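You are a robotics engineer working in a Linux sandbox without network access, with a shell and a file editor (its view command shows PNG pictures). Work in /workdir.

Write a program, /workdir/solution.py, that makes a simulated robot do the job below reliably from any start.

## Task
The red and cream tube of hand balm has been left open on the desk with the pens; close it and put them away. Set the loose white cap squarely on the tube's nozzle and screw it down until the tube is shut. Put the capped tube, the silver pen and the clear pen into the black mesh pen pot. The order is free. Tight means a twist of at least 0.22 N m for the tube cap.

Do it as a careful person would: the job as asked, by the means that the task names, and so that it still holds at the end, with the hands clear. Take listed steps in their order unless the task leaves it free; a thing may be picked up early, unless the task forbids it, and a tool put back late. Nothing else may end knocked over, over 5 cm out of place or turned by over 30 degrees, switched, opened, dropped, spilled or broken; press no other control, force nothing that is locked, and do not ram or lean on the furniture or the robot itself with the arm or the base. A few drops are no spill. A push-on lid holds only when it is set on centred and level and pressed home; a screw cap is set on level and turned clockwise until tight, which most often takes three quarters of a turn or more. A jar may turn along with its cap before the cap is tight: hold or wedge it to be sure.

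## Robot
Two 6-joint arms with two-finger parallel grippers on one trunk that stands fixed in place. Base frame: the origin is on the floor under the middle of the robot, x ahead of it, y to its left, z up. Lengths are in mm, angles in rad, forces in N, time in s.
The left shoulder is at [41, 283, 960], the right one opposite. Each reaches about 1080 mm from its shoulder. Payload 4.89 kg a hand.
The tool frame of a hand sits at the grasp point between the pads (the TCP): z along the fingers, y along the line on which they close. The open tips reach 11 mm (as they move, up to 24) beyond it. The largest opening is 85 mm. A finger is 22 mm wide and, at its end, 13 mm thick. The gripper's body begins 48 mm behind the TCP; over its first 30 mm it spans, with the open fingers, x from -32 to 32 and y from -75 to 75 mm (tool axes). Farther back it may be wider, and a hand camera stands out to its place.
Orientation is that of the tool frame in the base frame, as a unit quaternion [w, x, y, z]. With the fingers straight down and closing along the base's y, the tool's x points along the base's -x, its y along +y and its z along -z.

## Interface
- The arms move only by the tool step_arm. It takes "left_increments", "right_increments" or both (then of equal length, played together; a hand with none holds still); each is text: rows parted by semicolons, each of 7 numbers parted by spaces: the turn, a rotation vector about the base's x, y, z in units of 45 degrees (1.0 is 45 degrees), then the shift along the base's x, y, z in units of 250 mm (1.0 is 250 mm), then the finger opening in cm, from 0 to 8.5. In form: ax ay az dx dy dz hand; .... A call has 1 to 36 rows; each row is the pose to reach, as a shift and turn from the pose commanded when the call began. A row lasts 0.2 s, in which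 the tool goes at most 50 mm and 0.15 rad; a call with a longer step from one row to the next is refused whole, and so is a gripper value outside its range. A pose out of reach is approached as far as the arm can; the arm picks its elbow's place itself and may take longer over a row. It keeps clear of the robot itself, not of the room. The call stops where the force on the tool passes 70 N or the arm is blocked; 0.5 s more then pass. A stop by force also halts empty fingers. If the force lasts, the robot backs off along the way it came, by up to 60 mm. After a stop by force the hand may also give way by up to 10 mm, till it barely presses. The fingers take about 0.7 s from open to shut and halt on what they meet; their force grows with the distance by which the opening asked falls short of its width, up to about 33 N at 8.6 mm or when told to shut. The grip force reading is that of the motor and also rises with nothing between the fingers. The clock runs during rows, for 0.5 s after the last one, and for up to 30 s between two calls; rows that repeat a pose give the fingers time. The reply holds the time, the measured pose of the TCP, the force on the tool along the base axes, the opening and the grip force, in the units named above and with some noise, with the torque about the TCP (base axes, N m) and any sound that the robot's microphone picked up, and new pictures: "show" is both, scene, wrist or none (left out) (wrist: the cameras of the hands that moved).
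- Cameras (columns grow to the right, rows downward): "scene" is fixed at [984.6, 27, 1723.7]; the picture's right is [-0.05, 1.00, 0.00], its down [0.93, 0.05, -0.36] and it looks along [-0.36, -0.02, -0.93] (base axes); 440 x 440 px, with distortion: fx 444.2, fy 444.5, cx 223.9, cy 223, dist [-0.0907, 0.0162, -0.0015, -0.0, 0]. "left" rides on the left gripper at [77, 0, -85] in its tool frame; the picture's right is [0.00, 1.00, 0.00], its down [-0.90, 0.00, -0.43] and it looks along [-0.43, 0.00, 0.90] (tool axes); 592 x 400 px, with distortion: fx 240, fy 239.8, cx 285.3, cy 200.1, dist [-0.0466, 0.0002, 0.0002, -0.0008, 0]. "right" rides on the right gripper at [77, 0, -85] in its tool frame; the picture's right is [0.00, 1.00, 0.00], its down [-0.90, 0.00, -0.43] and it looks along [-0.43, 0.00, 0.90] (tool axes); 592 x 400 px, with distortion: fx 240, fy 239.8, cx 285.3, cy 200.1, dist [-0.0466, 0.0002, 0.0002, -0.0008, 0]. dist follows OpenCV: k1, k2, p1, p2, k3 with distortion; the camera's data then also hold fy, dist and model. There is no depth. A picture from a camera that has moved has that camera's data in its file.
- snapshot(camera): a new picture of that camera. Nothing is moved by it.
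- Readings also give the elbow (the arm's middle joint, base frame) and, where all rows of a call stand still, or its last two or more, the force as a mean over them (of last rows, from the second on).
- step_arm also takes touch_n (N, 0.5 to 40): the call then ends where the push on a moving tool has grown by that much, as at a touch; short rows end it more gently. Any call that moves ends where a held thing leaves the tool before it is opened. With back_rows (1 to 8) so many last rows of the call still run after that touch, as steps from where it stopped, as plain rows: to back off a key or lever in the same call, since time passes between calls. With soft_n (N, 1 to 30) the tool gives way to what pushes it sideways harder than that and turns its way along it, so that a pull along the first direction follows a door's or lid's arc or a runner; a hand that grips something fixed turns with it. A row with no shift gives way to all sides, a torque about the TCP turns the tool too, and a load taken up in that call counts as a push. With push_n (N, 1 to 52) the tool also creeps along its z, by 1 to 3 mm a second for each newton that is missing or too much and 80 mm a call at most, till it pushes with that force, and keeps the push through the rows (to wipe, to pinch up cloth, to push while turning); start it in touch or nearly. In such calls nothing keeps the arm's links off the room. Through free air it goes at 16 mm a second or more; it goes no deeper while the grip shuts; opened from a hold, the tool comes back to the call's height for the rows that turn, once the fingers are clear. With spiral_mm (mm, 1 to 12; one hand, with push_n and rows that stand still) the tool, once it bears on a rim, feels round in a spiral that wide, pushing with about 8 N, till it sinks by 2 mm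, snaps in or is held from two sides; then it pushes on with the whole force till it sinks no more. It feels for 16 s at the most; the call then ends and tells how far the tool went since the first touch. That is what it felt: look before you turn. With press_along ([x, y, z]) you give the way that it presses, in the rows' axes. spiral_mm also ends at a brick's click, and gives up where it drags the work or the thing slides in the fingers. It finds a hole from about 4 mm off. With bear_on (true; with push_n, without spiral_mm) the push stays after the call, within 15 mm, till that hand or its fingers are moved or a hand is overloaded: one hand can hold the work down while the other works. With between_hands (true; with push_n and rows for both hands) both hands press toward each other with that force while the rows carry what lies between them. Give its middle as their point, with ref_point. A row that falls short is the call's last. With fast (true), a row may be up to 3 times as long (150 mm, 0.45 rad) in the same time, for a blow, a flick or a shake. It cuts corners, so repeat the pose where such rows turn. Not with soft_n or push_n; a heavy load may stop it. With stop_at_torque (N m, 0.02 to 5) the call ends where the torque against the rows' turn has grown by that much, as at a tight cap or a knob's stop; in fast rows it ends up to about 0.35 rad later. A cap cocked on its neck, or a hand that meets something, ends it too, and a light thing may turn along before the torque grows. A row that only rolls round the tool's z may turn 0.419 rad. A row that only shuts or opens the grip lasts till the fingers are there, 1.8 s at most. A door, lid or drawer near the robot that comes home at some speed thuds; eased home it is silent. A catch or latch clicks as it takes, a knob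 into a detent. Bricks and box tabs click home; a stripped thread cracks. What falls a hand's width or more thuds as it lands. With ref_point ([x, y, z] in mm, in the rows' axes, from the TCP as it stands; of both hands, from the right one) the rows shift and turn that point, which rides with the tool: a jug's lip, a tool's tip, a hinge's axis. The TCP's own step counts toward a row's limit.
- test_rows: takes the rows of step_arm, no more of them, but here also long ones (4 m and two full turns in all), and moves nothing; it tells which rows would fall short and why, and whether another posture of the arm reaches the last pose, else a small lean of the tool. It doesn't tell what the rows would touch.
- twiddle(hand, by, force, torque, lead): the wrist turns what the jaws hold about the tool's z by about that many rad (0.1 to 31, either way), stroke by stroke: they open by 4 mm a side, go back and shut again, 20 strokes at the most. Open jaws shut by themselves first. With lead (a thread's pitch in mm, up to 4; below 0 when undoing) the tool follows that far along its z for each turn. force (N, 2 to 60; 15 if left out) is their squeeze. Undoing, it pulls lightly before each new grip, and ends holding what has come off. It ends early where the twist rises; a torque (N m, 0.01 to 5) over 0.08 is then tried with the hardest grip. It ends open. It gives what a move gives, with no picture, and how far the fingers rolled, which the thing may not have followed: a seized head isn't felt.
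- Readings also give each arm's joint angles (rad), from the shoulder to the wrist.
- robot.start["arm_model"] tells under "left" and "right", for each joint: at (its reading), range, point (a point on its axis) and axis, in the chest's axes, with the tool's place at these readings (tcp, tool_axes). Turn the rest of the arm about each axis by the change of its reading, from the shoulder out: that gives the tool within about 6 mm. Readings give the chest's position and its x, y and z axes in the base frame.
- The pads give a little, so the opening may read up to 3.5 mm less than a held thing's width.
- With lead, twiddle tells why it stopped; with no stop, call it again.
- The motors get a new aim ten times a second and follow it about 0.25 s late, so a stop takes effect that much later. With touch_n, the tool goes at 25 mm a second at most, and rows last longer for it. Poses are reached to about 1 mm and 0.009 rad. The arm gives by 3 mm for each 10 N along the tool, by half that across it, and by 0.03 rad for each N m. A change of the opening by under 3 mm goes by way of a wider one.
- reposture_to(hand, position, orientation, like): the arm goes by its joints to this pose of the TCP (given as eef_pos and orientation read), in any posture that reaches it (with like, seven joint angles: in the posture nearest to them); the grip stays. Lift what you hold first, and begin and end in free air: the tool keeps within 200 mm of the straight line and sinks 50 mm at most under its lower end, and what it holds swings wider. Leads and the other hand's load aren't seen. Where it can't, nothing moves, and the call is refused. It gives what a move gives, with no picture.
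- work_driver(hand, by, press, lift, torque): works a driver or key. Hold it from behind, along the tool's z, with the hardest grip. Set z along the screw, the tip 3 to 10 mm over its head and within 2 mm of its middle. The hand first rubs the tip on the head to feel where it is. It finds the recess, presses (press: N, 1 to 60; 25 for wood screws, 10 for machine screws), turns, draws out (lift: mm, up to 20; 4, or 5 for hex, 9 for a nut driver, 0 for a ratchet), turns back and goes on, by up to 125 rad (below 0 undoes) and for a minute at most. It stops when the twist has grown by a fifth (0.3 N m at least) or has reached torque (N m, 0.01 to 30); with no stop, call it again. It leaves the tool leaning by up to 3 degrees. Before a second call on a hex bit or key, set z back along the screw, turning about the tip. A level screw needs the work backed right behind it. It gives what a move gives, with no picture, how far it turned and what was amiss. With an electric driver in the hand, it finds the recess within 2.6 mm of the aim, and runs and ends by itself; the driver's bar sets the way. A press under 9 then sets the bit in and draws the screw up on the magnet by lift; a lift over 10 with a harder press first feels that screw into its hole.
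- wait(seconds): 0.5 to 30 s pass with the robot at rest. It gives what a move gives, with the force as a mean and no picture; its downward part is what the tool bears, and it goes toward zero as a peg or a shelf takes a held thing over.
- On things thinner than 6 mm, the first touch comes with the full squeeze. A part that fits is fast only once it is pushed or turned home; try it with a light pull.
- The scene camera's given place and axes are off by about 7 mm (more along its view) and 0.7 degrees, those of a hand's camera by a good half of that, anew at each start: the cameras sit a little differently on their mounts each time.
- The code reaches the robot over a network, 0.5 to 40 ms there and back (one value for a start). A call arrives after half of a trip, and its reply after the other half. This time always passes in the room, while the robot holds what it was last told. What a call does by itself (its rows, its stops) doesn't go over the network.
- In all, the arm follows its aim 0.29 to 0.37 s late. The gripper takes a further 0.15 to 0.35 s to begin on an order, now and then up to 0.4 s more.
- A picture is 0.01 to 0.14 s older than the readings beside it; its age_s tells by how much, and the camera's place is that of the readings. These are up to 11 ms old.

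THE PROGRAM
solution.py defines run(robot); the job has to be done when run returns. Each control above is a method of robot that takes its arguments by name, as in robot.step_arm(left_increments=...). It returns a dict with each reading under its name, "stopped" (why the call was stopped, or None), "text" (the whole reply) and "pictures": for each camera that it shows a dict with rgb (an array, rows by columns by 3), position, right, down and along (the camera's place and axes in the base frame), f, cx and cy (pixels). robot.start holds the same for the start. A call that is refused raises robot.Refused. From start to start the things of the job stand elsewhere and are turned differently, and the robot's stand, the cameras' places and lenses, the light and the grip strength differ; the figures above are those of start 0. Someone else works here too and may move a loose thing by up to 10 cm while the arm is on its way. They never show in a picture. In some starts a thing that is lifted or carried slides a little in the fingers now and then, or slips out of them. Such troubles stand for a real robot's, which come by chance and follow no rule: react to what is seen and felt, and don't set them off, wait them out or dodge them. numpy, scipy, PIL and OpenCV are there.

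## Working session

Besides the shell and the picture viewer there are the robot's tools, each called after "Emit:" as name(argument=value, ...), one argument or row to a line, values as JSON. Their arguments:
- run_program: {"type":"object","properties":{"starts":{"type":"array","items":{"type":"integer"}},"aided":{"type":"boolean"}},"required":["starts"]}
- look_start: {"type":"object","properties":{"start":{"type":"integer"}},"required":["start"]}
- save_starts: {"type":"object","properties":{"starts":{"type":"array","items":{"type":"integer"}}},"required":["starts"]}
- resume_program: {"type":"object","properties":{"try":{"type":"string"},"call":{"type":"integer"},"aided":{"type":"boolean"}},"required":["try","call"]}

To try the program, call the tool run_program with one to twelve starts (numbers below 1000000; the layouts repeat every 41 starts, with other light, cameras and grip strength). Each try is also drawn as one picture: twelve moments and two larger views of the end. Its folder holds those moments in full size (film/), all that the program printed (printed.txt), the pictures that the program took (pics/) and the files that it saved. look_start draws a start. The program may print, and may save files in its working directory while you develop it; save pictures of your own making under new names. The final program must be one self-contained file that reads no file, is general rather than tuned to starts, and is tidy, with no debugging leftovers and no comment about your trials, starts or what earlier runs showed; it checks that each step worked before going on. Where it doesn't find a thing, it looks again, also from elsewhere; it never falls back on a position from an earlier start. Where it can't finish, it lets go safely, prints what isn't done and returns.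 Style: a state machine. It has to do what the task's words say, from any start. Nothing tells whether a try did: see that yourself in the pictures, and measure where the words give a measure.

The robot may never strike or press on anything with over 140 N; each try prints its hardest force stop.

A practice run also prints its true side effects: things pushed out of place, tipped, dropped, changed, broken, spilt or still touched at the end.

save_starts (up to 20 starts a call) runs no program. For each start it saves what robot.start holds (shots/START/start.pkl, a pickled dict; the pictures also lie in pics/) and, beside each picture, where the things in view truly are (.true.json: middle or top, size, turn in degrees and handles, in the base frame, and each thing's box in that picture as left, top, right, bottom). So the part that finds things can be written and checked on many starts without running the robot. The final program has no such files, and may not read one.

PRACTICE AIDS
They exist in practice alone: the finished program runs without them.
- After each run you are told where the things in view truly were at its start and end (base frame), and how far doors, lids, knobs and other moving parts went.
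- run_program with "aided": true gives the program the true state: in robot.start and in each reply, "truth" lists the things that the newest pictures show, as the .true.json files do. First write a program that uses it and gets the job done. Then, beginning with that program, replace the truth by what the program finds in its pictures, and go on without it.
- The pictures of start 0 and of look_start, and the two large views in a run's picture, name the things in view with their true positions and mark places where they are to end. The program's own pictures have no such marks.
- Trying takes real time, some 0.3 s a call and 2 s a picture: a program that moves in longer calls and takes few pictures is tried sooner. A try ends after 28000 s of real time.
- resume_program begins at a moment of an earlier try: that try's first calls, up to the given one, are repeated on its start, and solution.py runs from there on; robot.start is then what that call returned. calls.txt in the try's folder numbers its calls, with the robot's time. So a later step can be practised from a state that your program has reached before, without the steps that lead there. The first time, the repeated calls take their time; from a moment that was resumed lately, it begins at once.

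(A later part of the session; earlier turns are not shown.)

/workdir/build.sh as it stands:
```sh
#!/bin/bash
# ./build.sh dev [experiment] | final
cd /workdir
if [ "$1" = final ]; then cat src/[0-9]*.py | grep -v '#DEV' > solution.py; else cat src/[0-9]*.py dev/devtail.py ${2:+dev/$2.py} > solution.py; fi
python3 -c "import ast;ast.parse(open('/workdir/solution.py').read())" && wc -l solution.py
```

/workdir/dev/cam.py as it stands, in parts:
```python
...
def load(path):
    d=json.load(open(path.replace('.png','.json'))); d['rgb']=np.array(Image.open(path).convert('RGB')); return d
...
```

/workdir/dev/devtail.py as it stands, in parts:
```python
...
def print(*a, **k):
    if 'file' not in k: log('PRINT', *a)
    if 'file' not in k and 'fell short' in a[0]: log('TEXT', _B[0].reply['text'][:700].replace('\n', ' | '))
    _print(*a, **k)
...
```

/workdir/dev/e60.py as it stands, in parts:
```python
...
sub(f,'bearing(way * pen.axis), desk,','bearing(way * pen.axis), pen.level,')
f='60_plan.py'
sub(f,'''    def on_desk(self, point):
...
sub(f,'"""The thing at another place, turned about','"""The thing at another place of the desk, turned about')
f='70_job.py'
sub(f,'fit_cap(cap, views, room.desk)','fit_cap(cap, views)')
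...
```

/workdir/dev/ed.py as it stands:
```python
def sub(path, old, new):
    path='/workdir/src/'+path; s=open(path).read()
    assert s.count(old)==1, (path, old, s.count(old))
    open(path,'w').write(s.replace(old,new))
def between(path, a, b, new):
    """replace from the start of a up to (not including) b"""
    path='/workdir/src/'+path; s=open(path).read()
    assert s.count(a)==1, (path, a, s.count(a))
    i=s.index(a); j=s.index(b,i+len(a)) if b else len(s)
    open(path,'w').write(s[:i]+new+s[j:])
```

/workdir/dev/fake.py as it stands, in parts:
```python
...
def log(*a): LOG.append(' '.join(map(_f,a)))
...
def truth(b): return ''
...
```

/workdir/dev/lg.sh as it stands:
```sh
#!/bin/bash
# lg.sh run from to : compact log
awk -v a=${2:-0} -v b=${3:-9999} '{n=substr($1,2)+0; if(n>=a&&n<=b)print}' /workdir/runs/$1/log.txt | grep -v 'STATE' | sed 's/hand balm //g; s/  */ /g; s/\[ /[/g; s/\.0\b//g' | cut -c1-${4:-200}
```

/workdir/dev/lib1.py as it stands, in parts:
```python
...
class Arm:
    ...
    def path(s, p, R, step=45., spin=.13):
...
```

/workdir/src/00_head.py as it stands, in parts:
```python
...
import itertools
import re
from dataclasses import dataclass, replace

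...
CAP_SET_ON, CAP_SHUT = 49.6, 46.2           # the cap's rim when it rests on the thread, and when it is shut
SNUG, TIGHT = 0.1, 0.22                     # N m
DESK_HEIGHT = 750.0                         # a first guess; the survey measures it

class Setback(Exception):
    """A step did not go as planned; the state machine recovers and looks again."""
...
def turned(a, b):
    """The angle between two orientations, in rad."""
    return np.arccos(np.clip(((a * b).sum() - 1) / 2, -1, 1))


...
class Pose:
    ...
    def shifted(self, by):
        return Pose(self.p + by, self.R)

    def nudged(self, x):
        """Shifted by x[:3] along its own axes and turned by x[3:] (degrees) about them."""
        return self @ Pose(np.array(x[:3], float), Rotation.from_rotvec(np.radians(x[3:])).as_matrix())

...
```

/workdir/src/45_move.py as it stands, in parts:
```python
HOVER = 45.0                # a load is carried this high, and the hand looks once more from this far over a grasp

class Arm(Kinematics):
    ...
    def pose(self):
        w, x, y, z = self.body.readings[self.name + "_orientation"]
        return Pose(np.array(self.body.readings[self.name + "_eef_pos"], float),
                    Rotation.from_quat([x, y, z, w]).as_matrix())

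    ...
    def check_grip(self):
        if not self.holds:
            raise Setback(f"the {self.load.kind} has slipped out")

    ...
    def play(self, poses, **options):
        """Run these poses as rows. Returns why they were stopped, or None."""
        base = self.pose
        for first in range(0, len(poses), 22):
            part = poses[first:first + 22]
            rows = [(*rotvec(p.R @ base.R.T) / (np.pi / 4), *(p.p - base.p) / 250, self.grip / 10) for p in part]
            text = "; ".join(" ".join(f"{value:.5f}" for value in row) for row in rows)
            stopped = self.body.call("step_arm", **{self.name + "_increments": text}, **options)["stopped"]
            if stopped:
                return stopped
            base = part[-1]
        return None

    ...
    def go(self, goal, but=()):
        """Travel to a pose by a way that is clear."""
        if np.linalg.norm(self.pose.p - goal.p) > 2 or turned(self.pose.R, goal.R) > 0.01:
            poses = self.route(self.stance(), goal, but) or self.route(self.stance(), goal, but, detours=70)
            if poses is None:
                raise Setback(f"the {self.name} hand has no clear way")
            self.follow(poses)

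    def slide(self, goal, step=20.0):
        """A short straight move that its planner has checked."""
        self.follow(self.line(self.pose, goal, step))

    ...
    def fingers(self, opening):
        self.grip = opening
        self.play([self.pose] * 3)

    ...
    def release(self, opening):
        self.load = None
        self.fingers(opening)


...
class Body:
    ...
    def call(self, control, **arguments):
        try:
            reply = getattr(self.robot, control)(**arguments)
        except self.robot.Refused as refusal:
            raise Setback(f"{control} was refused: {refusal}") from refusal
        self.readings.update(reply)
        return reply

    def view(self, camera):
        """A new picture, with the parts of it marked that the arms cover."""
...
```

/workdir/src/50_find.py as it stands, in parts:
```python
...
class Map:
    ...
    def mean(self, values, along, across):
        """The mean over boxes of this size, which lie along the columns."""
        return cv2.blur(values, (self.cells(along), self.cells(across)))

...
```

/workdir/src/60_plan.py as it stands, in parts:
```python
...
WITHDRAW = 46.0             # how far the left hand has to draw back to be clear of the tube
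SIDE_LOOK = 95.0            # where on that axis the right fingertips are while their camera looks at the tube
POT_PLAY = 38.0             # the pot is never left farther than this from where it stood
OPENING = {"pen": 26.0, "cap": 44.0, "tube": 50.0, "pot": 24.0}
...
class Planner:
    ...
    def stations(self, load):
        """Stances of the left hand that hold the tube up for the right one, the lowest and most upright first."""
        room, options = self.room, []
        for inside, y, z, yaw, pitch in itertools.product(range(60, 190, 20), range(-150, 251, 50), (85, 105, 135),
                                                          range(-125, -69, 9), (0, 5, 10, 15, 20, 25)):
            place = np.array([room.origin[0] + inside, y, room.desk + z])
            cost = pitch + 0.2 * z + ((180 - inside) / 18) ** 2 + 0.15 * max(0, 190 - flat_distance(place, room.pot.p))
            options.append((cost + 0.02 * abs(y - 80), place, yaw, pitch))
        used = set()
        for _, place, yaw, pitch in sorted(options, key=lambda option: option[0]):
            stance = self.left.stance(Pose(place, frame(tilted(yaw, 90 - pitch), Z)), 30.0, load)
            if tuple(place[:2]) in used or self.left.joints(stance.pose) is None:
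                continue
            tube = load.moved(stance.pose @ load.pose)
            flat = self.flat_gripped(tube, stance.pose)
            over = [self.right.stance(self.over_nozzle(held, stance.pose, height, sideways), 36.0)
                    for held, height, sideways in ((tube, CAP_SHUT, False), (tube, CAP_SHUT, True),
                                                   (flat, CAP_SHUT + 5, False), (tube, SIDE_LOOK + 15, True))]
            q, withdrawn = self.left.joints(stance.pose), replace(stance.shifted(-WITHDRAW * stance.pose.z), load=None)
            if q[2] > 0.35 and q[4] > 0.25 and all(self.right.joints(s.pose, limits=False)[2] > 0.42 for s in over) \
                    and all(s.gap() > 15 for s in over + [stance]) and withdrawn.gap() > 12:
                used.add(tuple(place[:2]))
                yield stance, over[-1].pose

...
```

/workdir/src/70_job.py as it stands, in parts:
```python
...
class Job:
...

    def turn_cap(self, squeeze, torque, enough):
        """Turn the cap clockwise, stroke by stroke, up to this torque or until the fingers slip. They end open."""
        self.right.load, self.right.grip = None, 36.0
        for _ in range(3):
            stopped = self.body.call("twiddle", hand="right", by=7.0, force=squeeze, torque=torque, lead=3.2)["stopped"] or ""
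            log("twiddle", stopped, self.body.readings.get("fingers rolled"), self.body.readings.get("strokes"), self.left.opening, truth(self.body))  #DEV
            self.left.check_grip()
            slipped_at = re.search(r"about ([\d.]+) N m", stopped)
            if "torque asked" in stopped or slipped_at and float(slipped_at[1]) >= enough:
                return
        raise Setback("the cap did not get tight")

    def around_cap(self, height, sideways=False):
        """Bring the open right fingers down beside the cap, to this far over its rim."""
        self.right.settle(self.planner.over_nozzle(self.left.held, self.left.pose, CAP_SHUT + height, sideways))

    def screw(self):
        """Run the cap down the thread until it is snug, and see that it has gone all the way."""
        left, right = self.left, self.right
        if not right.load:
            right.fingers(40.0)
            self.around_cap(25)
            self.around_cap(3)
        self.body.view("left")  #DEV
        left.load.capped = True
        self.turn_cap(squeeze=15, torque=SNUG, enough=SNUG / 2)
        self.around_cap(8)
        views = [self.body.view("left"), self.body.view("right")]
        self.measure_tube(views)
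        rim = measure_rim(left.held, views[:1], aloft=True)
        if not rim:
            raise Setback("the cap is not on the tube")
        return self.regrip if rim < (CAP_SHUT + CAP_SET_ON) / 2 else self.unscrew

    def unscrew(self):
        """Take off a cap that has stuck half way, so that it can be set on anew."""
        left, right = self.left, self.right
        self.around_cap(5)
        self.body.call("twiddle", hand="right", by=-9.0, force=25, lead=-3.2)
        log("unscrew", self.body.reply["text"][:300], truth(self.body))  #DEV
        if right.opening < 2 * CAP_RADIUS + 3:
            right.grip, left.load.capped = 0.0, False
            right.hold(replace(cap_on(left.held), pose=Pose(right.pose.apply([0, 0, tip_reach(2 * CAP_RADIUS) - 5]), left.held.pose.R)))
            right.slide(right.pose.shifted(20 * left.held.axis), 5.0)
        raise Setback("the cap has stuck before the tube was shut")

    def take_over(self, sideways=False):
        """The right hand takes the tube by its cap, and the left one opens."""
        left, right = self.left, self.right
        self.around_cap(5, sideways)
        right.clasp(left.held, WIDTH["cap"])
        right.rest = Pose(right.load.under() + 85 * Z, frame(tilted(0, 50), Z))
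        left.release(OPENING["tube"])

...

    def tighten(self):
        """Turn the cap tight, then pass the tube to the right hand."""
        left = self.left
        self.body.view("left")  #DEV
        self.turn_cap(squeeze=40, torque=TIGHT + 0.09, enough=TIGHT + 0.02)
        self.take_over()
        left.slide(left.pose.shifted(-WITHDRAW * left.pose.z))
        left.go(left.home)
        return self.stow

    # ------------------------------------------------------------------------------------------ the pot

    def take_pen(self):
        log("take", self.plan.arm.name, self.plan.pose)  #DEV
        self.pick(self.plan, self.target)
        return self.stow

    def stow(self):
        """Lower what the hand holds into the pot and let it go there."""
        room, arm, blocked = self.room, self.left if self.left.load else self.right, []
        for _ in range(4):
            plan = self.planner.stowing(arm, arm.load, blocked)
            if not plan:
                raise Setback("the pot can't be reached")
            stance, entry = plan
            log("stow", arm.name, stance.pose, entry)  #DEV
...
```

Emit:
resume_program(
  try="028_start27",
  call=213,
  aided=true,
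)

```text
start 27: the program ran to its end; ended at 489 s after 44 calls; force stops 0; side effects: balm is still touched; picture: runs/030_start27/film.png
truly, at the start (base frame, mm): hand balm tube middle [899.0, 93.0, 759.0], turned -1.0 degrees; pen pot middle [812.0, -113.0, 802.0], turned 12.0 degrees; silver pen middle [1028.0, -51.0, 758.0], turned -58.0 degrees; clear pen middle [987.0, 154.0, 758.0], turned 107.0 degrees; grey laptop lid middle [907.0, -450.0, 770.0], turned to -0.0 degrees (shut 0.0, open 105.0); grey laptop middle [908.0, -451.0, 759.0], turned -147.0 degrees
truly, at the end (base frame, mm): hand balm tube middle [892.0, 44.0, 834.0], turned 81.0 degrees; pen pot middle [812.0, -113.0, 802.0], turned 12.0 degrees; silver pen middle [1028.0, -51.0, 758.0], turned -58.0 degrees; clear pen middle [987.0, 154.0, 758.0], turned 107.0 degrees; tube cap middle [891.0, 27.0, 885.0], turned 154.0 degrees; sticky note pad middle [1096.0, 168.0, 757.0], turned -87.0 degrees; silver pen button middle [1066.0, -111.0, 759.0], slid to -0.0 (shut 0.0, open 4.0); volume knob middle [1146.0, 27.0, 778.0], turned to 0.0 degrees (shut 0.0, open 270.0); phantom power button middle [1150.0, -23.0, 776.0], slid to -0.0 (shut 0.0, open 2.0); mic gain knob middle [1145.0, -43.0, 780.0], turned to 0.0 degrees (shut 0.0, open 270.0); line gain knob middle [1144.0, -88.0, 780.0], turned to 0.0 degrees (shut 0.0, open 270.0); usb adapter middle [1187.0, 54.0, 918.0], turned -98.0 degrees; jack adapter middle [1188.0, 127.0, 919.0], turned -40.0 degrees; audio interface middle [1202.0, -40.0, 777.0], turned -92.0 degrees; cable clip middle [1172.0, 214.0, 905.0], turned -65.0 degrees; mouse click button middle [1148.0, -180.0, 780.0], slid to -0.0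 (shut 0.0, open 1.0)
truly, parts that move: grey laptop lid turns from 0 (shut) to 105 (open) degrees: -0 at the start, -0 to -0 on the way, -0 at the end; silver pen button slides from 0 (shut) to 4 (open) mm: -0 at the start, -0 to -0 on the way, -0 at the end; volume knob turns from 0 (shut) to 270 (open) degrees: 0 at the start, 0 to 0 on the way, 0 at the end; phantom power button slides from 0 (shut) to 2 (open) mm: -0 at the start, -0 to -0 on the way, -0 at the end; mic gain knob turns from 0 (shut) to 270 (open) degrees: 0 at the start, 0 to 0 on the way, 0 at the end; line gain knob turns from 0 (shut) to 270 (open) degrees: 0 at the start, 0 to 0 on the way, 0 at the end; mouse click button slides from 0 (shut) to 1 (open) mm: -0 at the start, -0 to -0 on the way, -0 at the end
'tube cap', 'centre': [890.0, 27.0, 885.0], 'size': [24.0, 24.0, 15.0], 'yaw': 158.0, 'tilt': 18, 'foot_top_z': [874.0, 897.0]}]
open t 457.6 R 0.003 L 0.011 w 15.4 31.7 q -1.138  tube 84.0/18 cap 158.0/18 rel 74.0 z [892.0, 44.0, 834.0]
free 0.02 t 459.9 R 0.043 L 0.010 w 15.4 31.7 q -1.302  
free 0.04 t 462.2 R -0.015 L -0.037 w 15.4 31.7 q -1.461  
free 0.06 t 464.5 R 0.041 L -0.004 w 15.4 31.7 q -1.618  
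shut t 466.4 R 0.031 L -0.032 w 15.4 23.6 q -1.627  tube 84.0/18 cap 158.0/18 rel 74.0 z [892.0, 44.0, 834.0]
turn t 467.4 R -0.136 L 0.167 w 15.4 23.6 q -1.599  tube 83.0/18 cap 157.0/18 rel 74.0 z [891.0, 43.0, 834.0]
turn t 468.3 R -0.262 L 0.234 w 15.4 23.9 q -1.569  tube 82.0/18 cap 156.0/18 rel 74.0 z [891.0, 43.0, 834.0]
turn t 469.2 R -0.275 L 0.254 w 15.4 23.9 q -1.543  tube 81.0/18 cap 155.0/18 rel 74.0 z [891.0, 44.0, 834.0]
turn t 470.1 R -0.221 L 0.221 w 15.4 23.9 q -1.513  tube 81.0/18 cap 155.0/18 rel 74.0 z [891.0, 44.0, 834.0]
turn t 471.0 R -0.277 L 0.220 w 15.4 23.9 q -1.48  tube 81.0/18 cap 155.0/18 rel 74.0 z [891.0, 44.0, 835.0]
turn t 471.9 R -0.230 L 0.232 w 15.4 23.9 q -1.449  tube 81.0/18 cap 155.0/18 rel 74.0 z [891.0, 44.0, 835.0]
turn t 473.1 R -0.220 L 0.225 w 15.4 23.9 q -1.419  tube 81.0/18 cap 155.0/18 rel 74.0 z [891.0, 44.0, 834.0]
turn t 474.1 R -0.189 L 0.197 w 15.4 23.9 q -1.389  tube 81.0/18 cap 155.0/18 rel 74.0 z [891.0, 44.0, 835.0]
turn t 474.9 R -0.167 L 0.178 w 15.4 23.9 q -1.356  tube 81.0/18 cap 155.0/18 rel 74.0 z [891.0, 44.0, 834.0]
turn t 475.9 R -0.236 L 0.191 w 15.4 23.4 q -1.332  tube 81.0/18 cap 155.0/18 rel 74.0 z [891.0, 44.0, 835.0]
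turn t 476.8 R -0.222 L 0.216 w 15.4 23.4 q -1.302  tube 81.0/18 cap 155.0/18 rel 74.0 z [891.0, 44.0, 835.0]
turn t 477.7 R -0.270 L 0.236 w 15.4 23.4 q -1.274  tube 81.0/18 cap 155.0/18 rel 74.0 z [891.0, 43.0, 835.0]
turn .15 t 478.6 R -0.245 L 0.206 w 15.4 23.9 q -1.119  tube 81.0/18 cap 153.0/18 rel 72.0 z [891.0, 44.0, 835.0]
turn .15 t 479.7 R -0.250 L 0.216 w 15.4 23.9 q -0.969  tube 81.0/18 cap 153.0/18 rel 72.0 z [891.0, 43.0, 834.0]
turn .15 t 480.9 R -0.253 L 0.280 w 15.4 23.9 q -0.82  tube 81.0/18 cap 153.0/18 rel 72.0 z [891.0, 43.0, 834.0]
wait t 482.5 R -0.242 L 0.254 w 15.4 23.9 q -0.82  
wait t 484.0 R -0.248 L 0.239 w 15.4 23.9 q -0.82  
wait t 485.6 R -0.263 L 0.251 w 15.4 23.9 q -0.82  
wait t 487.1 R -0.202 L 0.237 w 15.4 23.9 q -0.82  
open t 488.9 R -0.003 L -0.015 w 15.4 31.5 q -0.81  tube 81.0/18 cap 154.0/18 rel 73.0 z [892.0, 44.0, 834.0]
```

```bash
cd /workdir/dev; python3 - <<'E'
from ed import *
between('70_job.py', "    def turn_cap(self", "    def around_cap", '''    def run_down(self):
        """Turn the cap clockwise with light fingers, stroke by stroke, until the twist rises. They end open."""
        self.right.load, self.right.grip = None, AROUND_CAP
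        for _ in range(2):
            stopped = self.body.call("twiddle", hand="right", by=7.0, force=15, torque=SNUG, lead=PITCH)["stopped"]
            log("twiddle", stopped, self.body.readings.get("fingers rolled"), self.body.readings.get("strokes"), self.left.opening, truth(self.body))  #DEV
            self.left.check_grip()
            if stopped:
                break

''')
sub('70_job.py', "        self.turn_cap(squeeze=15, torque=SNUG, enough=SNUG / 2)\n", "        self.run_down()\n")
sub('70_job.py', "force=25, lead=-3.2)", "force=25, lead=-PITCH)")
between('70_job.py', "    def tighten(self):", "    # ------------------------------------------------------------------------------------------ the pot", '''    def tighten(self):
        """Twist the cap slowly with the hardest grip until the wrist feels that it is tight, with some to spare."""
        left, right = self.left, self.right
        self.body.view("left")  #DEV
        right.release(AROUND_CAP)
        for spare in (0.07, 0.06, 0.05, 0.04, 0.03):
            self.around_cap(5)
            right.fingers(0.0)
            stroke = [right.pose.nudged([0, 0, 0, 0, 0, angle]) for angle in np.linspace(1.5, 33, ROWS)]
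            stopped = right.play(stroke, stop_at_torque=TIGHT + spare) or ""
            log("stroke", spare, stopped[:70], turned(right.pose.R, stroke[0].R), right.opening, left.opening, self.body.readings["right_ft_torque"], truth(self.body))  #DEV
            right.fingers(AROUND_CAP)
            left.check_grip()
            if "torque grew" in stopped:
                return self.pass_tube
        raise Setback("the cap did not get tight")

    def pass_tube(self):
        left = self.left
        self.take_over()
        left.slide(left.pose.shifted(-WITHDRAW * left.pose.z))
        left.go(left.home)
        return self.stow

''')
sub('00_head.py', "import re\n", "")
sub('00_head.py', "SNUG, TIGHT = 0.1, 0.22                     # N m\n", "PITCH = 3.2                                 # of the thread\nSNUG, TIGHT = 0.1, 0.22                     # N m\n")
sub('45_move.py', "HOVER = 45.0  ", "ROWS = 22                   # in one call\nHOVER = 45.0  ")
sub('45_move.py', """        for first in range(0, len(poses), 22):
            part = poses[first:first + 22]""", """        for first in range(0, len(poses), ROWS):
            part = poses[first:first + ROWS]""")
sub('60_plan.py', "POT_PLAY = 38.0 ", "AROUND_CAP = 36.0           # the opening of the right fingers between two grips of the cap\nPOT_PLAY = 38.0 ")
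sub('60_plan.py', "height, sideways), 36.0)", "height, sideways), AROUND_CAP)")
E
grep -n "twiddle\|stop_at\|def play\|def step_arm" fake.py; grep -n "re\.\(search\|match\)" ../src/*.py; cd ..; ./build.sh dev
```

```text
53:def play(self,poses,**o):
94:    if control=='twiddle':
2230 solution.py
```

Emit:
run_program(
  starts=[17,18,20],
  aided=true,
)

```text
start 17: the program ran to its end; ended at 1038 s after 511 calls; force stops 0; side effects: none; picture: runs/031_start17/film.png
truly, at the start (base frame, mm): hand balm tube middle [899.0, 93.0, 759.0], turned -1.0 degrees; pen pot middle [839.0, -203.0, 802.0], turned -36.0 degrees; silver pen middle [972.0, -116.0, 758.0], turned 69.0 degrees; clear pen middle [985.0, 60.0, 758.0], turned -133.0 degrees
truly, at the end (base frame, mm): pen pot middle [839.0, -203.0, 802.0], turned -35.0 degrees; silver pen middle [846.0, -228.0, 832.0], turned 103.0 degrees; clear pen middle [834.0, -176.0, 831.0], turned 87.0 degrees
truly, parts that move: volume knob turns from 0 (shut) to 270 (open) degrees: 0 at the start, 0 to 0 on the way, 0 at the end; mic gain knob turns from 0 (shut) to 270 (open) degrees: 0 at the start, 0 to 0 on the way, 0 at the end; line gain knob turns from 0 (shut) to 270 (open) degrees: 0 at the start, 0 to 0 on the way, 0 at the end; monitor screen turns from 0 (shut) to 16 (open) degrees: -0 at the start, -0 to -0 on the way, -0 at the end; monitor dimmer button slides from 0 (shut) to 2 (open) mm: -0 at the start, -0 to -0 on the way, -0 at the end; monitor brighter button slides from 0 (shut) to 2 (open) mm: -0 at the start, -0 to -0 on the way, -0 at the end; bench side speaker power button slides from 0 (shut) to 2 (open) mm: -0 at the start, -0 to -0 on the way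, -0 at the end; mouse click button slides from 0 (shut) to 1 (open) mm: -0 at the start, -0 to -0 on the way, -0 at the end
Setback: the right hand was stopped: stopped in row 9 (right hand): the held thing left the tool; the commanded pose is now the measured one.
Setback: the right hand was stopped: stopped in row 7 (right hand): the held thing left the tool; the commanded pose is now the measured one.
Setback: the right hand was stopped: stopped in row 7 (right hand): the held thing left the tool; the commanded pose is now the measured one.
Setback: the pen has slipped out.
Done: the shut tube and both pens are in the pot.

start 18: the program ran to its end; ended at 555 s after 268 calls; force stops 0; side effects: none; picture: runs/031_start18/film.png
truly, at the start (base frame, mm): hand balm tube middle [899.0, 93.0, 759.0], turned -1.0 degrees; pen pot middle [851.0, -143.0, 802.0], turned 152.0 degrees; silver pen middle [927.0, 2.0, 758.0], turned -19.0 degrees; clear pen middle [983.0, 172.0, 758.0], turned 98.0 degrees
truly, at the end (base frame, mm): hand balm tube middle [861.0, -162.0, 799.0], turned 19.0 degrees; pen pot middle [854.0, -149.0, 802.0], turned 148.0 degrees; silver pen middle [877.0, -149.0, 824.0], turned -13.0 degrees; clear pen middle [860.0, -124.0, 830.0], turned 59.0 degrees
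truly, parts that move: volume knob turns from 0 (shut) to 270 (open) degrees: 0 at the start, 0 to 0 on the way, 0 at the end; mic gain knob turns from 0 (shut) to 270 (open) degrees: 0 at the start, 0 to 0 on the way, 0 at the end; line gain knob turns from 0 (shut) to 270 (open) degrees: 0 at the start, 0 to 0 on the way, 0 at the end; monitor screen turns from 0 (shut) to 16 (open) degrees: -0 at the start, -0 to -0 on the way, -0 at the end; monitor dimmer button slides from 0 (shut) to 2 (open) mm: -0 at the start, -0 to -0 on the way, -0 at the end; monitor brighter button slides from 0 (shut) to 2 (open) mm: -0 at the start, -0 to -0 on the way, -0 at the end; monitor power button slides from 0 (shut) to 2 (open) mm: -0 at the start, -0 to -0 on the way, -0 at the end; clear pen button slides from 0 (shut) to 4 (open) mm: -0 at the start, -0 to -0 on the way, -0 at the end
Setback: the left fingers missed the pen.
Done: the shut tube and both pens are in the pot.

start 20: the program ran to its end; ended at 474 s after 223 calls; force stops 0; side effects: none; picture: runs/031_start20/film.png
truly, at the start (base frame, mm): hand balm tube middle [899.0, 143.0, 759.0], turned -1.0 degrees; pen pot middle [824.0, -104.0, 802.0], turned 36.0 degrees; silver pen middle [918.0, 45.0, 758.0], turned 153.0 degrees; clear pen middle [963.0, 168.0, 758.0], turned -99.0 degrees
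truly, at the end (base frame, mm): hand balm tube middle [830.0, -119.0, 799.0], turned 44.0 degrees; pen pot middle [824.0, -105.0, 802.0], turned 35.0 degrees; silver pen middle [821.0, -80.0, 824.0], turned 92.0 degrees; clear pen middle [843.0, -105.0, 823.0], turned -58.0 degrees
truly, parts that move: volume knob turns from 0 (shut) to 270 (open) degrees: 0 at the start, 0 to 0 on the way, 0 at the end; mic gain knob turns from 0 (shut) to 270 (open) degrees: 0 at the start, 0 to 0 on the way, 0 at the end; bench side speaker power button slides from 0 (shut) to 2 (open) mm: -0 at the start, -0 to -0 on the way, -0 at the end; mouse click button slides from 0 (shut) to 1 (open) mm: -0 at the start, -0 to -0 on the way, -0 at the end; silver pen button slides from 0 (shut) to 4 (open) mm: -0 at the start, -0 to -0 on the way, -0 at the end; monitor dimmer button slides from 0 (shut) to 2 (open) mm: -0 at the start, -0 to -0 on the way, -0 at the end; line gain knob turns from 0 (shut) to 270 (open) degrees: 0 at the start, 0 to 0 on the way, 0 at the end; monitor brighter button slides from 0 (shut) to 2 (open) mm: -0 at the start, -0 to -0 on the way, -0 at the end
Done: the shut tube and both pens are in the pot.
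```

```bash
cd /workdir/dev; for s in 17 18 20; do grep -E "stroke|twiddle|rim " ../runs/031_start$s/log.txt | grep -v call | cut -c1-220; done; n=$(grep "missed the pen" ../runs/031_start18/log.txt | sed 's/\[\([0-9]*\).*/\1/'); ./lg.sh 031_start18 $((n-18)) $((n+16)); ls ../runs/031_start17/snap* | tail -2
```

```text
[99 209s] twiddle the twist at the wrist rose to the torque asked for 5.55 4 27.70 hand balm tube:[892.0, 39.0, 817.0]t23 tube cap:[888.0, 19.0, 866.0]t23
[104 216s] rim 46.69 0.91 [-0.7  0.  54.2]
[120 249s] stroke 0.07  0.54 23.90 15.30 [0.01, -0.03, 0.25] hand balm tube:[891.0, 41.0, 835.0]t26 tube cap:[888.0, 18.0, 883.0]t26
[126 266s] stroke 0.06  0.54 24.10 15.20 [0.02, -0.14, 0.23] hand balm tube:[891.0, 41.0, 835.0]t26 tube cap:[888.0, 18.0, 883.0]t26
[132 278s] stroke 0.05 stopped in row 9 (right hand): the torque grew by the amount asked; th 0.18 24.00 15.20 [0.0, 0.01, 0.09] hand balm tube:[891.0, 41.0, 835.0]t26 tube cap:[888.0, 18.0, 883.0]t26
[219 450s] twiddle the twist at the wrist rose to the torque asked for 0.02 2 28.10 hand balm tube:[911.0, -11.0, 818.0]t21 tube cap:[909.0, -30.0, 869.0]t21
[224 454s] rim 45.52 0.94 [ 0.  0. 53.]
[240 487s] stroke 0.07  0.54 24.30 15.50 [-0.02, -0.12, 0.23] hand balm tube:[911.0, -7.0, 836.0]t19 tube cap:[910.0, -24.0, 887.0]t19
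[246 505s] stroke 0.06  0.54 24.20 15.50 [0.0, -0.1, 0.24] hand balm tube:[911.0, -7.0, 836.0]t19 tube cap:[910.0, -24.0, 887.0]t19
[252 523s] stroke 0.05  0.55 23.90 15.50 [0.0, -0.1, 0.21] hand balm tube:[911.0, -7.0, 836.0]t19 tube cap:[910.0, -24.0, 887.0]t19
[257 538s] stroke 0.04  0.55 23.60 15.50 [0.01, -0.09, 0.23] hand balm tube:[911.0, -7.0, 837.0]t19 tube cap:[910.0, -24.0, 887.0]t19
[263 550s] stroke 0.03 stopped in row 9 (right hand): the torque grew by the amount asked; th 0.17 23.90 15.50 [0.0, 0.01, 0.13] hand balm tube:[911.0, -7.0, 837.0]t19 tube cap:[910.0, -24.0, 888.0]t19
[99 208s] twiddle the twist at the wrist rose to the torque asked for 5.57 4 28.10 hand balm tube:[891.0, 38.0, 818.0]t22 tube cap:[888.0, 19.0, 868.0]t22
[104 214s] rim 45.89 0.97 [-0.2  0.  53.4]
[120 244s] stroke 0.07 stopped in row 10 (right hand): the torque grew by the amount asked; t 0.19 23.70 15.30 [0.0, 0.05, 0.11] hand balm tube:[891.0, 43.0, 834.0]t24 tube cap:[889.0, 21.0, 883.0]t24
[92 205s] twiddle the twist at the wrist rose to the torque asked for 5.55 4 27.90 hand balm tube:[911.0, 40.0, 816.0]t25 tube cap:[907.0, 18.0, 864.0]t25
[95 209s] rim 45.14 0.92 [-0.3  0.  52.6]
[106 230s] stroke 0.07 stopped in row 4 (right hand): the torque grew by the amount asked; th 0.02 24.00 15.20 [-0.06, -0.01, -0.04] hand balm tube:[910.0, 43.0, 832.0]t25 tube cap:[907.0, 20.0, 881.0]t25
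[138 280s] seen <pot [850.9 -143.4 752.2] ax 0/0 s 0.77> <pen [981.9 169. 756.7] ax 96/90 s 0.45 L153> <pen [932.7 0. 756.7] ax 160/90 s 0.45 L153> []
[142 289s] pen <pen [927.3 1.3 756.7] ax -19/90 s 1.00 L150> -0.7772405
[142 289s] shift left ([922.7 2.9 777.7] z -19/12 x 161) ([903. 29.9 777.7] z -90/12 x 90)
[145 296s] again <pen [927.3 1.3 756.7] ax -19/90 s 1.00 L150> <pen [927.3 1.3 756.7] ax -19/90 s 1.00 L150>
[151 305s] touch [0.1 0.3 1. ]
[155 310s] grip 0.00
[155 310s] PRINT Setback: the left fingers missed the pen.
[163 326s] seen <pot [851. -143.4 752.2] ax 0/0 s 0.81> <pen [983.9 160.5 756.7] ax 100/90 s 0.45 L153> <pen [998.8 33.6 756.7] ax 152/90 s 0.45 L153> []
[166 333s] pen <pen [981.8 174.8 756.7] ax 98/90 s 1.00 L162> 0.6136346
[166 333s] take left ([973.5 231.4 778.4] z -82/26 x -82)
[169 342s] again <pen [981.8 174.8 756.7] ax 98/90 s 1.00 L162> <pen [981.3 174.7 756.7] ax 98/90 s 1.00 L162>
../runs/031_start17/snap_507_left.pkl
../runs/031_start17/snap_510_right.pkl
```

View /workdir/runs/031_start17/film.png

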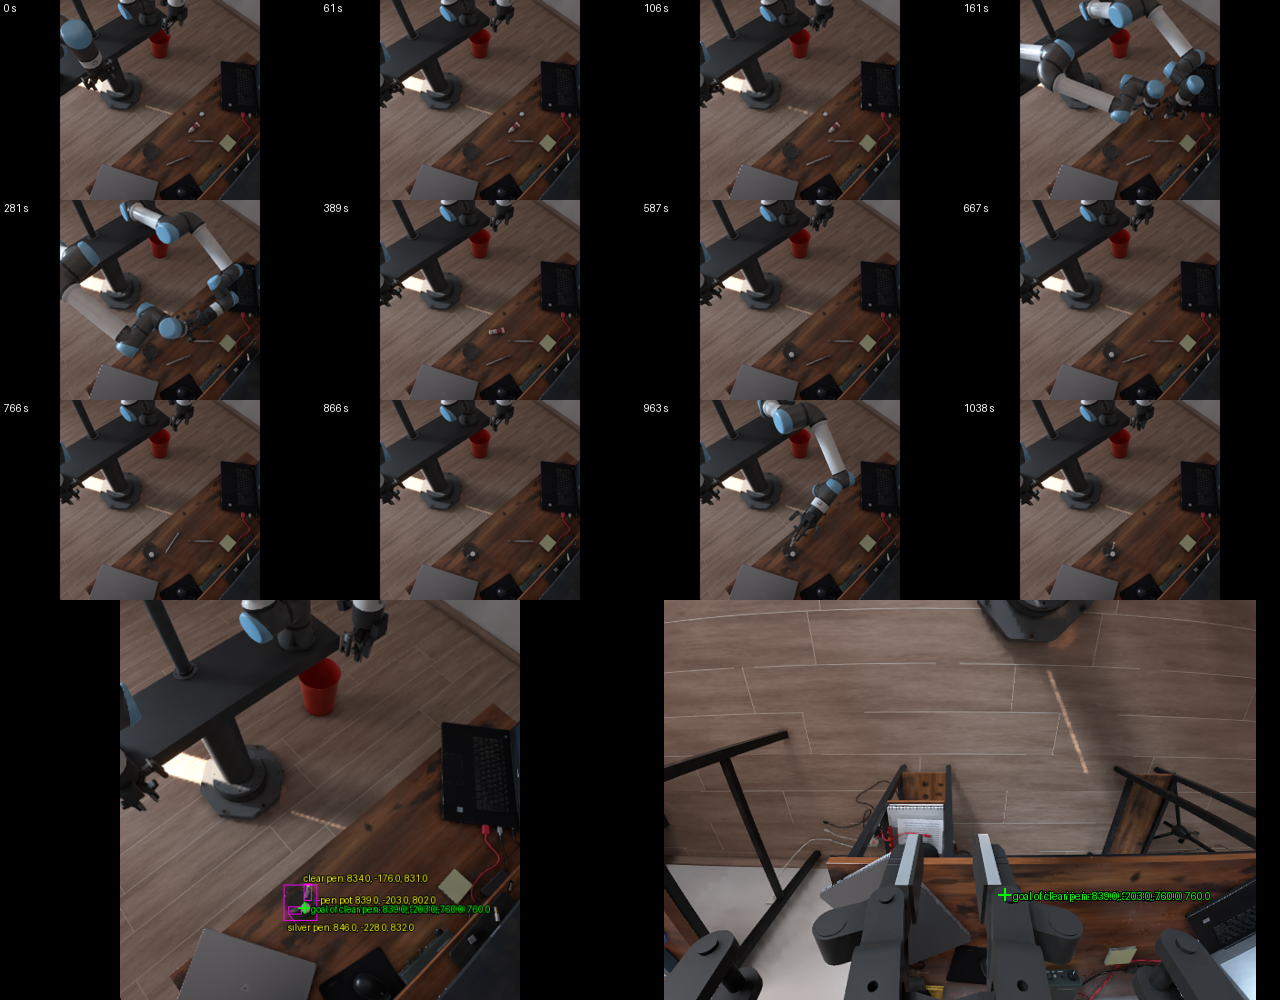

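```bash
cd /workdir/dev; cat > t64.py <<'E'
import glob,pickle,os,numpy as np
np.set_printoptions(suppress=True,precision=3,linewidth=170)
for r in sorted(glob.glob('/workdir/runs/0[23][168]*'))[-14:]:
    L=[pickle.load(open(f,'rb')) for f in sorted(glob.glob(r+'/snap_*.pkl'))]
    L=[d['read'] for d in L if not d['state']['left'] and not d['state']['right']]
    if len(L)<10: continue
    A=np.array([d['left_ft_torque']+d['right_ft_torque'] for d in L])
    print(os.path.basename(r),len(L),A.mean(0),A.std(0).mean().round(3))
E
python3 t64.py
```

```text
021_start1 76 [-0.002  0.001  0.002  0.003 -0.002  0.002] 0.019
021_start16 55 [ 0.001 -0.     0.001  0.002 -0.002  0.   ] 0.02
021_start27 70 [ 0.001  0.002 -0.    -0.003  0.003 -0.001] 0.021
026_start10 51 [ 0.    -0.     0.004 -0.002 -0.002  0.003] 0.019
026_start11 42 [-0.003 -0.006 -0.001 -0.007  0.    -0.005] 0.021
026_start12 55 [-0.001 -0.005 -0.001  0.001 -0.001  0.003] 0.02
026_start14 50 [ 0.001 -0.002 -0.004 -0.006 -0.002 -0.002] 0.02
026_start5 59 [ 0.003  0.003  0.005 -0.002  0.002 -0.002] 0.019
026_start6 36 [ 0.009  0.006  0.003 -0.002  0.    -0.003] 0.02
028_start17 56 [ 0.002  0.001  0.005  0.001 -0.002  0.001] 0.02
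028_start27 42 [-0.001 -0.003  0.001  0.     0.005 -0.004] 0.019
031_start17 57 [ 0.003 -0.002  0.003 -0.004 -0.006 -0.002] 0.02
031_start18 39 [ 0.003  0.006 -0.003  0.003  0.005 -0.   ] 0.019
031_start20 36 [-0.001 -0.006  0.003 -0.001 -0.002  0.003] 0.019
```

```bash
cd /workdir/dev; python3 - <<'E'
from ed import *
between('70_job.py', "    def tighten(self):", "    def pass_tube(self):", '''    def tighten(self):
        """Turn the cap slowly with the hardest grip until the twist is ample, or is enough when the fingers slip."""
        left, right = self.left, self.right
        self.body.view("left")  #DEV
        right.release(AROUND_CAP)
        for reach in (33, 26, 19, 30, 23, 15):
            self.around_cap(5)
            right.fingers(0.0)
            stroke = [right.pose.nudged([0, 0, 0, 0, 0, angle]) for angle in np.arange(1.5, reach + 1, 1.5)]
            stopped = right.play(stroke, stop_at_torque=TIGHT + 0.06) or ""
            tight = "torque grew" in stopped or self.twist() > TIGHT + 0.012
            log("stroke", reach, stopped[:70], turned(right.pose.R, stroke[0].R), right.opening, left.opening, tight)  #DEV
            right.fingers(AROUND_CAP)
            left.check_grip()
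            if tight:
                return self.pass_tube
        raise Setback("the cap did not get tight")

    def twist(self):
        """The clockwise twist on the cap, as a mean of what both wrists feel at rest."""
        replies = [self.body.call("wait", seconds=0.5) for _ in range(8)]
        torques = [np.subtract(reply["left_ft_torque"], reply["right_ft_torque"]) / 2 for reply in replies]
        log("twist", f"{np.mean(torques, 0) @ self.right.pose.z:.3f}")  #DEV
        return np.mean(torques, 0) @ self.right.pose.z

''')
E
sed -n 45,110p fake.py; cd ..; ./build.sh dev; awk 'length>120 && !/#DEV/' src/*.py | wc -l
```

```text
        n=th.moved(Pose(th.p+d,turn(Z,W.rng.uniform(-50,50))@th.pose.R))
        if min(flat_distance(n.p,s) for s in ([60,420,0],[60,-420,0]))>1050 or min(flat_distance(n.p,a.pose.p) for a in (W.body.left,W.body.right))<60: continue
        if th.kind=='pot':
            if min(r.from_clutter(n.p),r.from_edge(n.p))>50 and all(flat_distance(t.balls()[:,:3],n.p).min()>65 for t in r.things): r.update(th,n); break
        else:
            r.things.remove(th); ok=free_spot(n) and r.from_edge(n.p)>40; r.things.append(n if ok else th)
            if ok: break
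    log('   SOMEONE',th,n)
def play(self,poses,**o):
    W.calls+=1
    if W.calls>6000: raise RuntimeError('too many calls')
    l=W.held.get(self.name); dist=np.linalg.norm(poses[-1].p-self.pose.p)
    slip_at=W.rng.integers(len(poses)) if l and l.kind!='pot' and dist>30 and 'touch_n' not in o and len(W.held)+0<3 and W.rng.random()<W.slip else -1
    if dist>100 and W.moves and W.rng.random()<0.05: W.moves-=1; someone()
    if not l: put(self,self.pose,self.grip)
    for k,p in enumerate(poses):
        if self.joints(p,limits=False)[2]<0.01: return 'out of reach'
        going=p.p[2]<self.pose.p[2]
        put(self,p)
        if k==slip_at: drop(self,True); put(self,p,0); return 'the held thing left the tool'
        if 'touch_n' in o and going:
            low=carried(p,hand_balls(round(self.opening)))[:,2].min()
            if low<W.room.desk or l and l.kind=='pot': return 'force on the tool'
            if l and l.kind=='cap' and 'left' in W.held and self.name=='right' and flat_distance(p.p,self.other.pose.p)<90 and rim_height(self.held,self.other.held)<49.8: return 'force on the tool'
            if l and (l.moved(p@l.pose).balls()@[0,0,1,-1]).min()<W.room.desk-2: return 'force on the tool'
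        if dist>30 and k%2==0 and 'touch_n' not in o:
            st=Stance(self,p,self.opening,None); near=[t for t in W.room.things+W.room.stowed+[W.room.pot] if (t.kind!='pot' and cdist([p.p],t.balls()[:,:3]).min()<45) or t.kind=='pot' and (l and l.kind=='pot' or self.opening==24 and not l)]
            g=W.room.clearance(st.balls(),near)
            if g<-3: W.hits+=1; log('   HIT',round(g),self.name,p)
    return None
def fingers(self,opening):
    self.grip=opening; l=W.held.get(self.name); tip=self.pose.apply([0,0,14])
    if opening>0:
        if l: drop(self,False)
        put(self,self.pose,opening); return
    o=W.held.get(self.other.name); c=[(cdist([tip],t.balls()[:,:3]).min(),t) for t in W.room.things]+[(abs(flat_distance(tip,W.room.pot.p)-39)+max(0,abs(tip[2]-W.room.desk-80)-15),W.room.pot)]
    if o and np.linalg.norm(tip-self.other.pose.p)<100:
        th=o.moved(self.other.pose@o.pose); w=24 if self.name=='right' else 16
    else:
        d,th=min(c,key=lambda x:x[0])
        if d>13: put(self,self.pose,0); return
        w={'pen':10,'cap':24,'tube':28,'pot':5}[th.kind]
        if th.kind!='pot':
            W.room.things.remove(th)
            if th.kind=='pen':
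                ax=cross(self.pose.R[:,1],Z); ax=ax*np.sign(ax@th.axis); s=(tip-th.p)@th.axis
                th=lying('pen',tip-s*unit(ax),bearing(ax),W.room.desk,length=th.length)
    W.held[self.name]=th.moved(self.pose.inverse()@th.pose); put(self,self.pose,w)
def call(self,control,**k):
    if control=='twiddle':
        if W.held.get('right') and W.held['right'].kind=='cap': W.capped=True
        W.held.pop('right',None); put(self.right,self.right.pose,36); return {'stopped':'torque asked'}
    return {}
Arm.play,Arm.fingers,Body.call,Body.view=play,fingers,call,lambda s,c:(lambda v:(setattr(v,'pose',Pose(getattr(s,c).pose.apply(CAMERA),np.eye(3))) if c!='scene' else 0,v)[1])(DV())
def nearest(th,d,kind=None):
    c=[t for t in W.room.things+[W.room.pot] if t.kind==th.kind and flat_distance(t.p,th.p)<d and (not t.lies or t.kind=='cap' or abs(t.axis@th.axis)>.97)]
    return min(c,key=lambda t:flat_distance(t.p,th.p),default=None)
def fit_on_desk(th,views):
    t=nearest(th,12)
    return replace(th,score=0) if not t else replace(th.moved(Pose(t.p,th.pose.R)) if th.kind!='tube' else t,score=1)
def fit_pen_line(th,*a):
    t=nearest(th,30); return replace(th,score=1. if t and abs((t.p-th.p)@th.pose.R[:,0])<6 else 0)
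def measure_pen(th,*a):
    t=nearest(th,40); return t and replace(t,score=1.)
measure_pen.debug=[0,0]
def fit_cap(th,*a):
2238 solution.py
13
```

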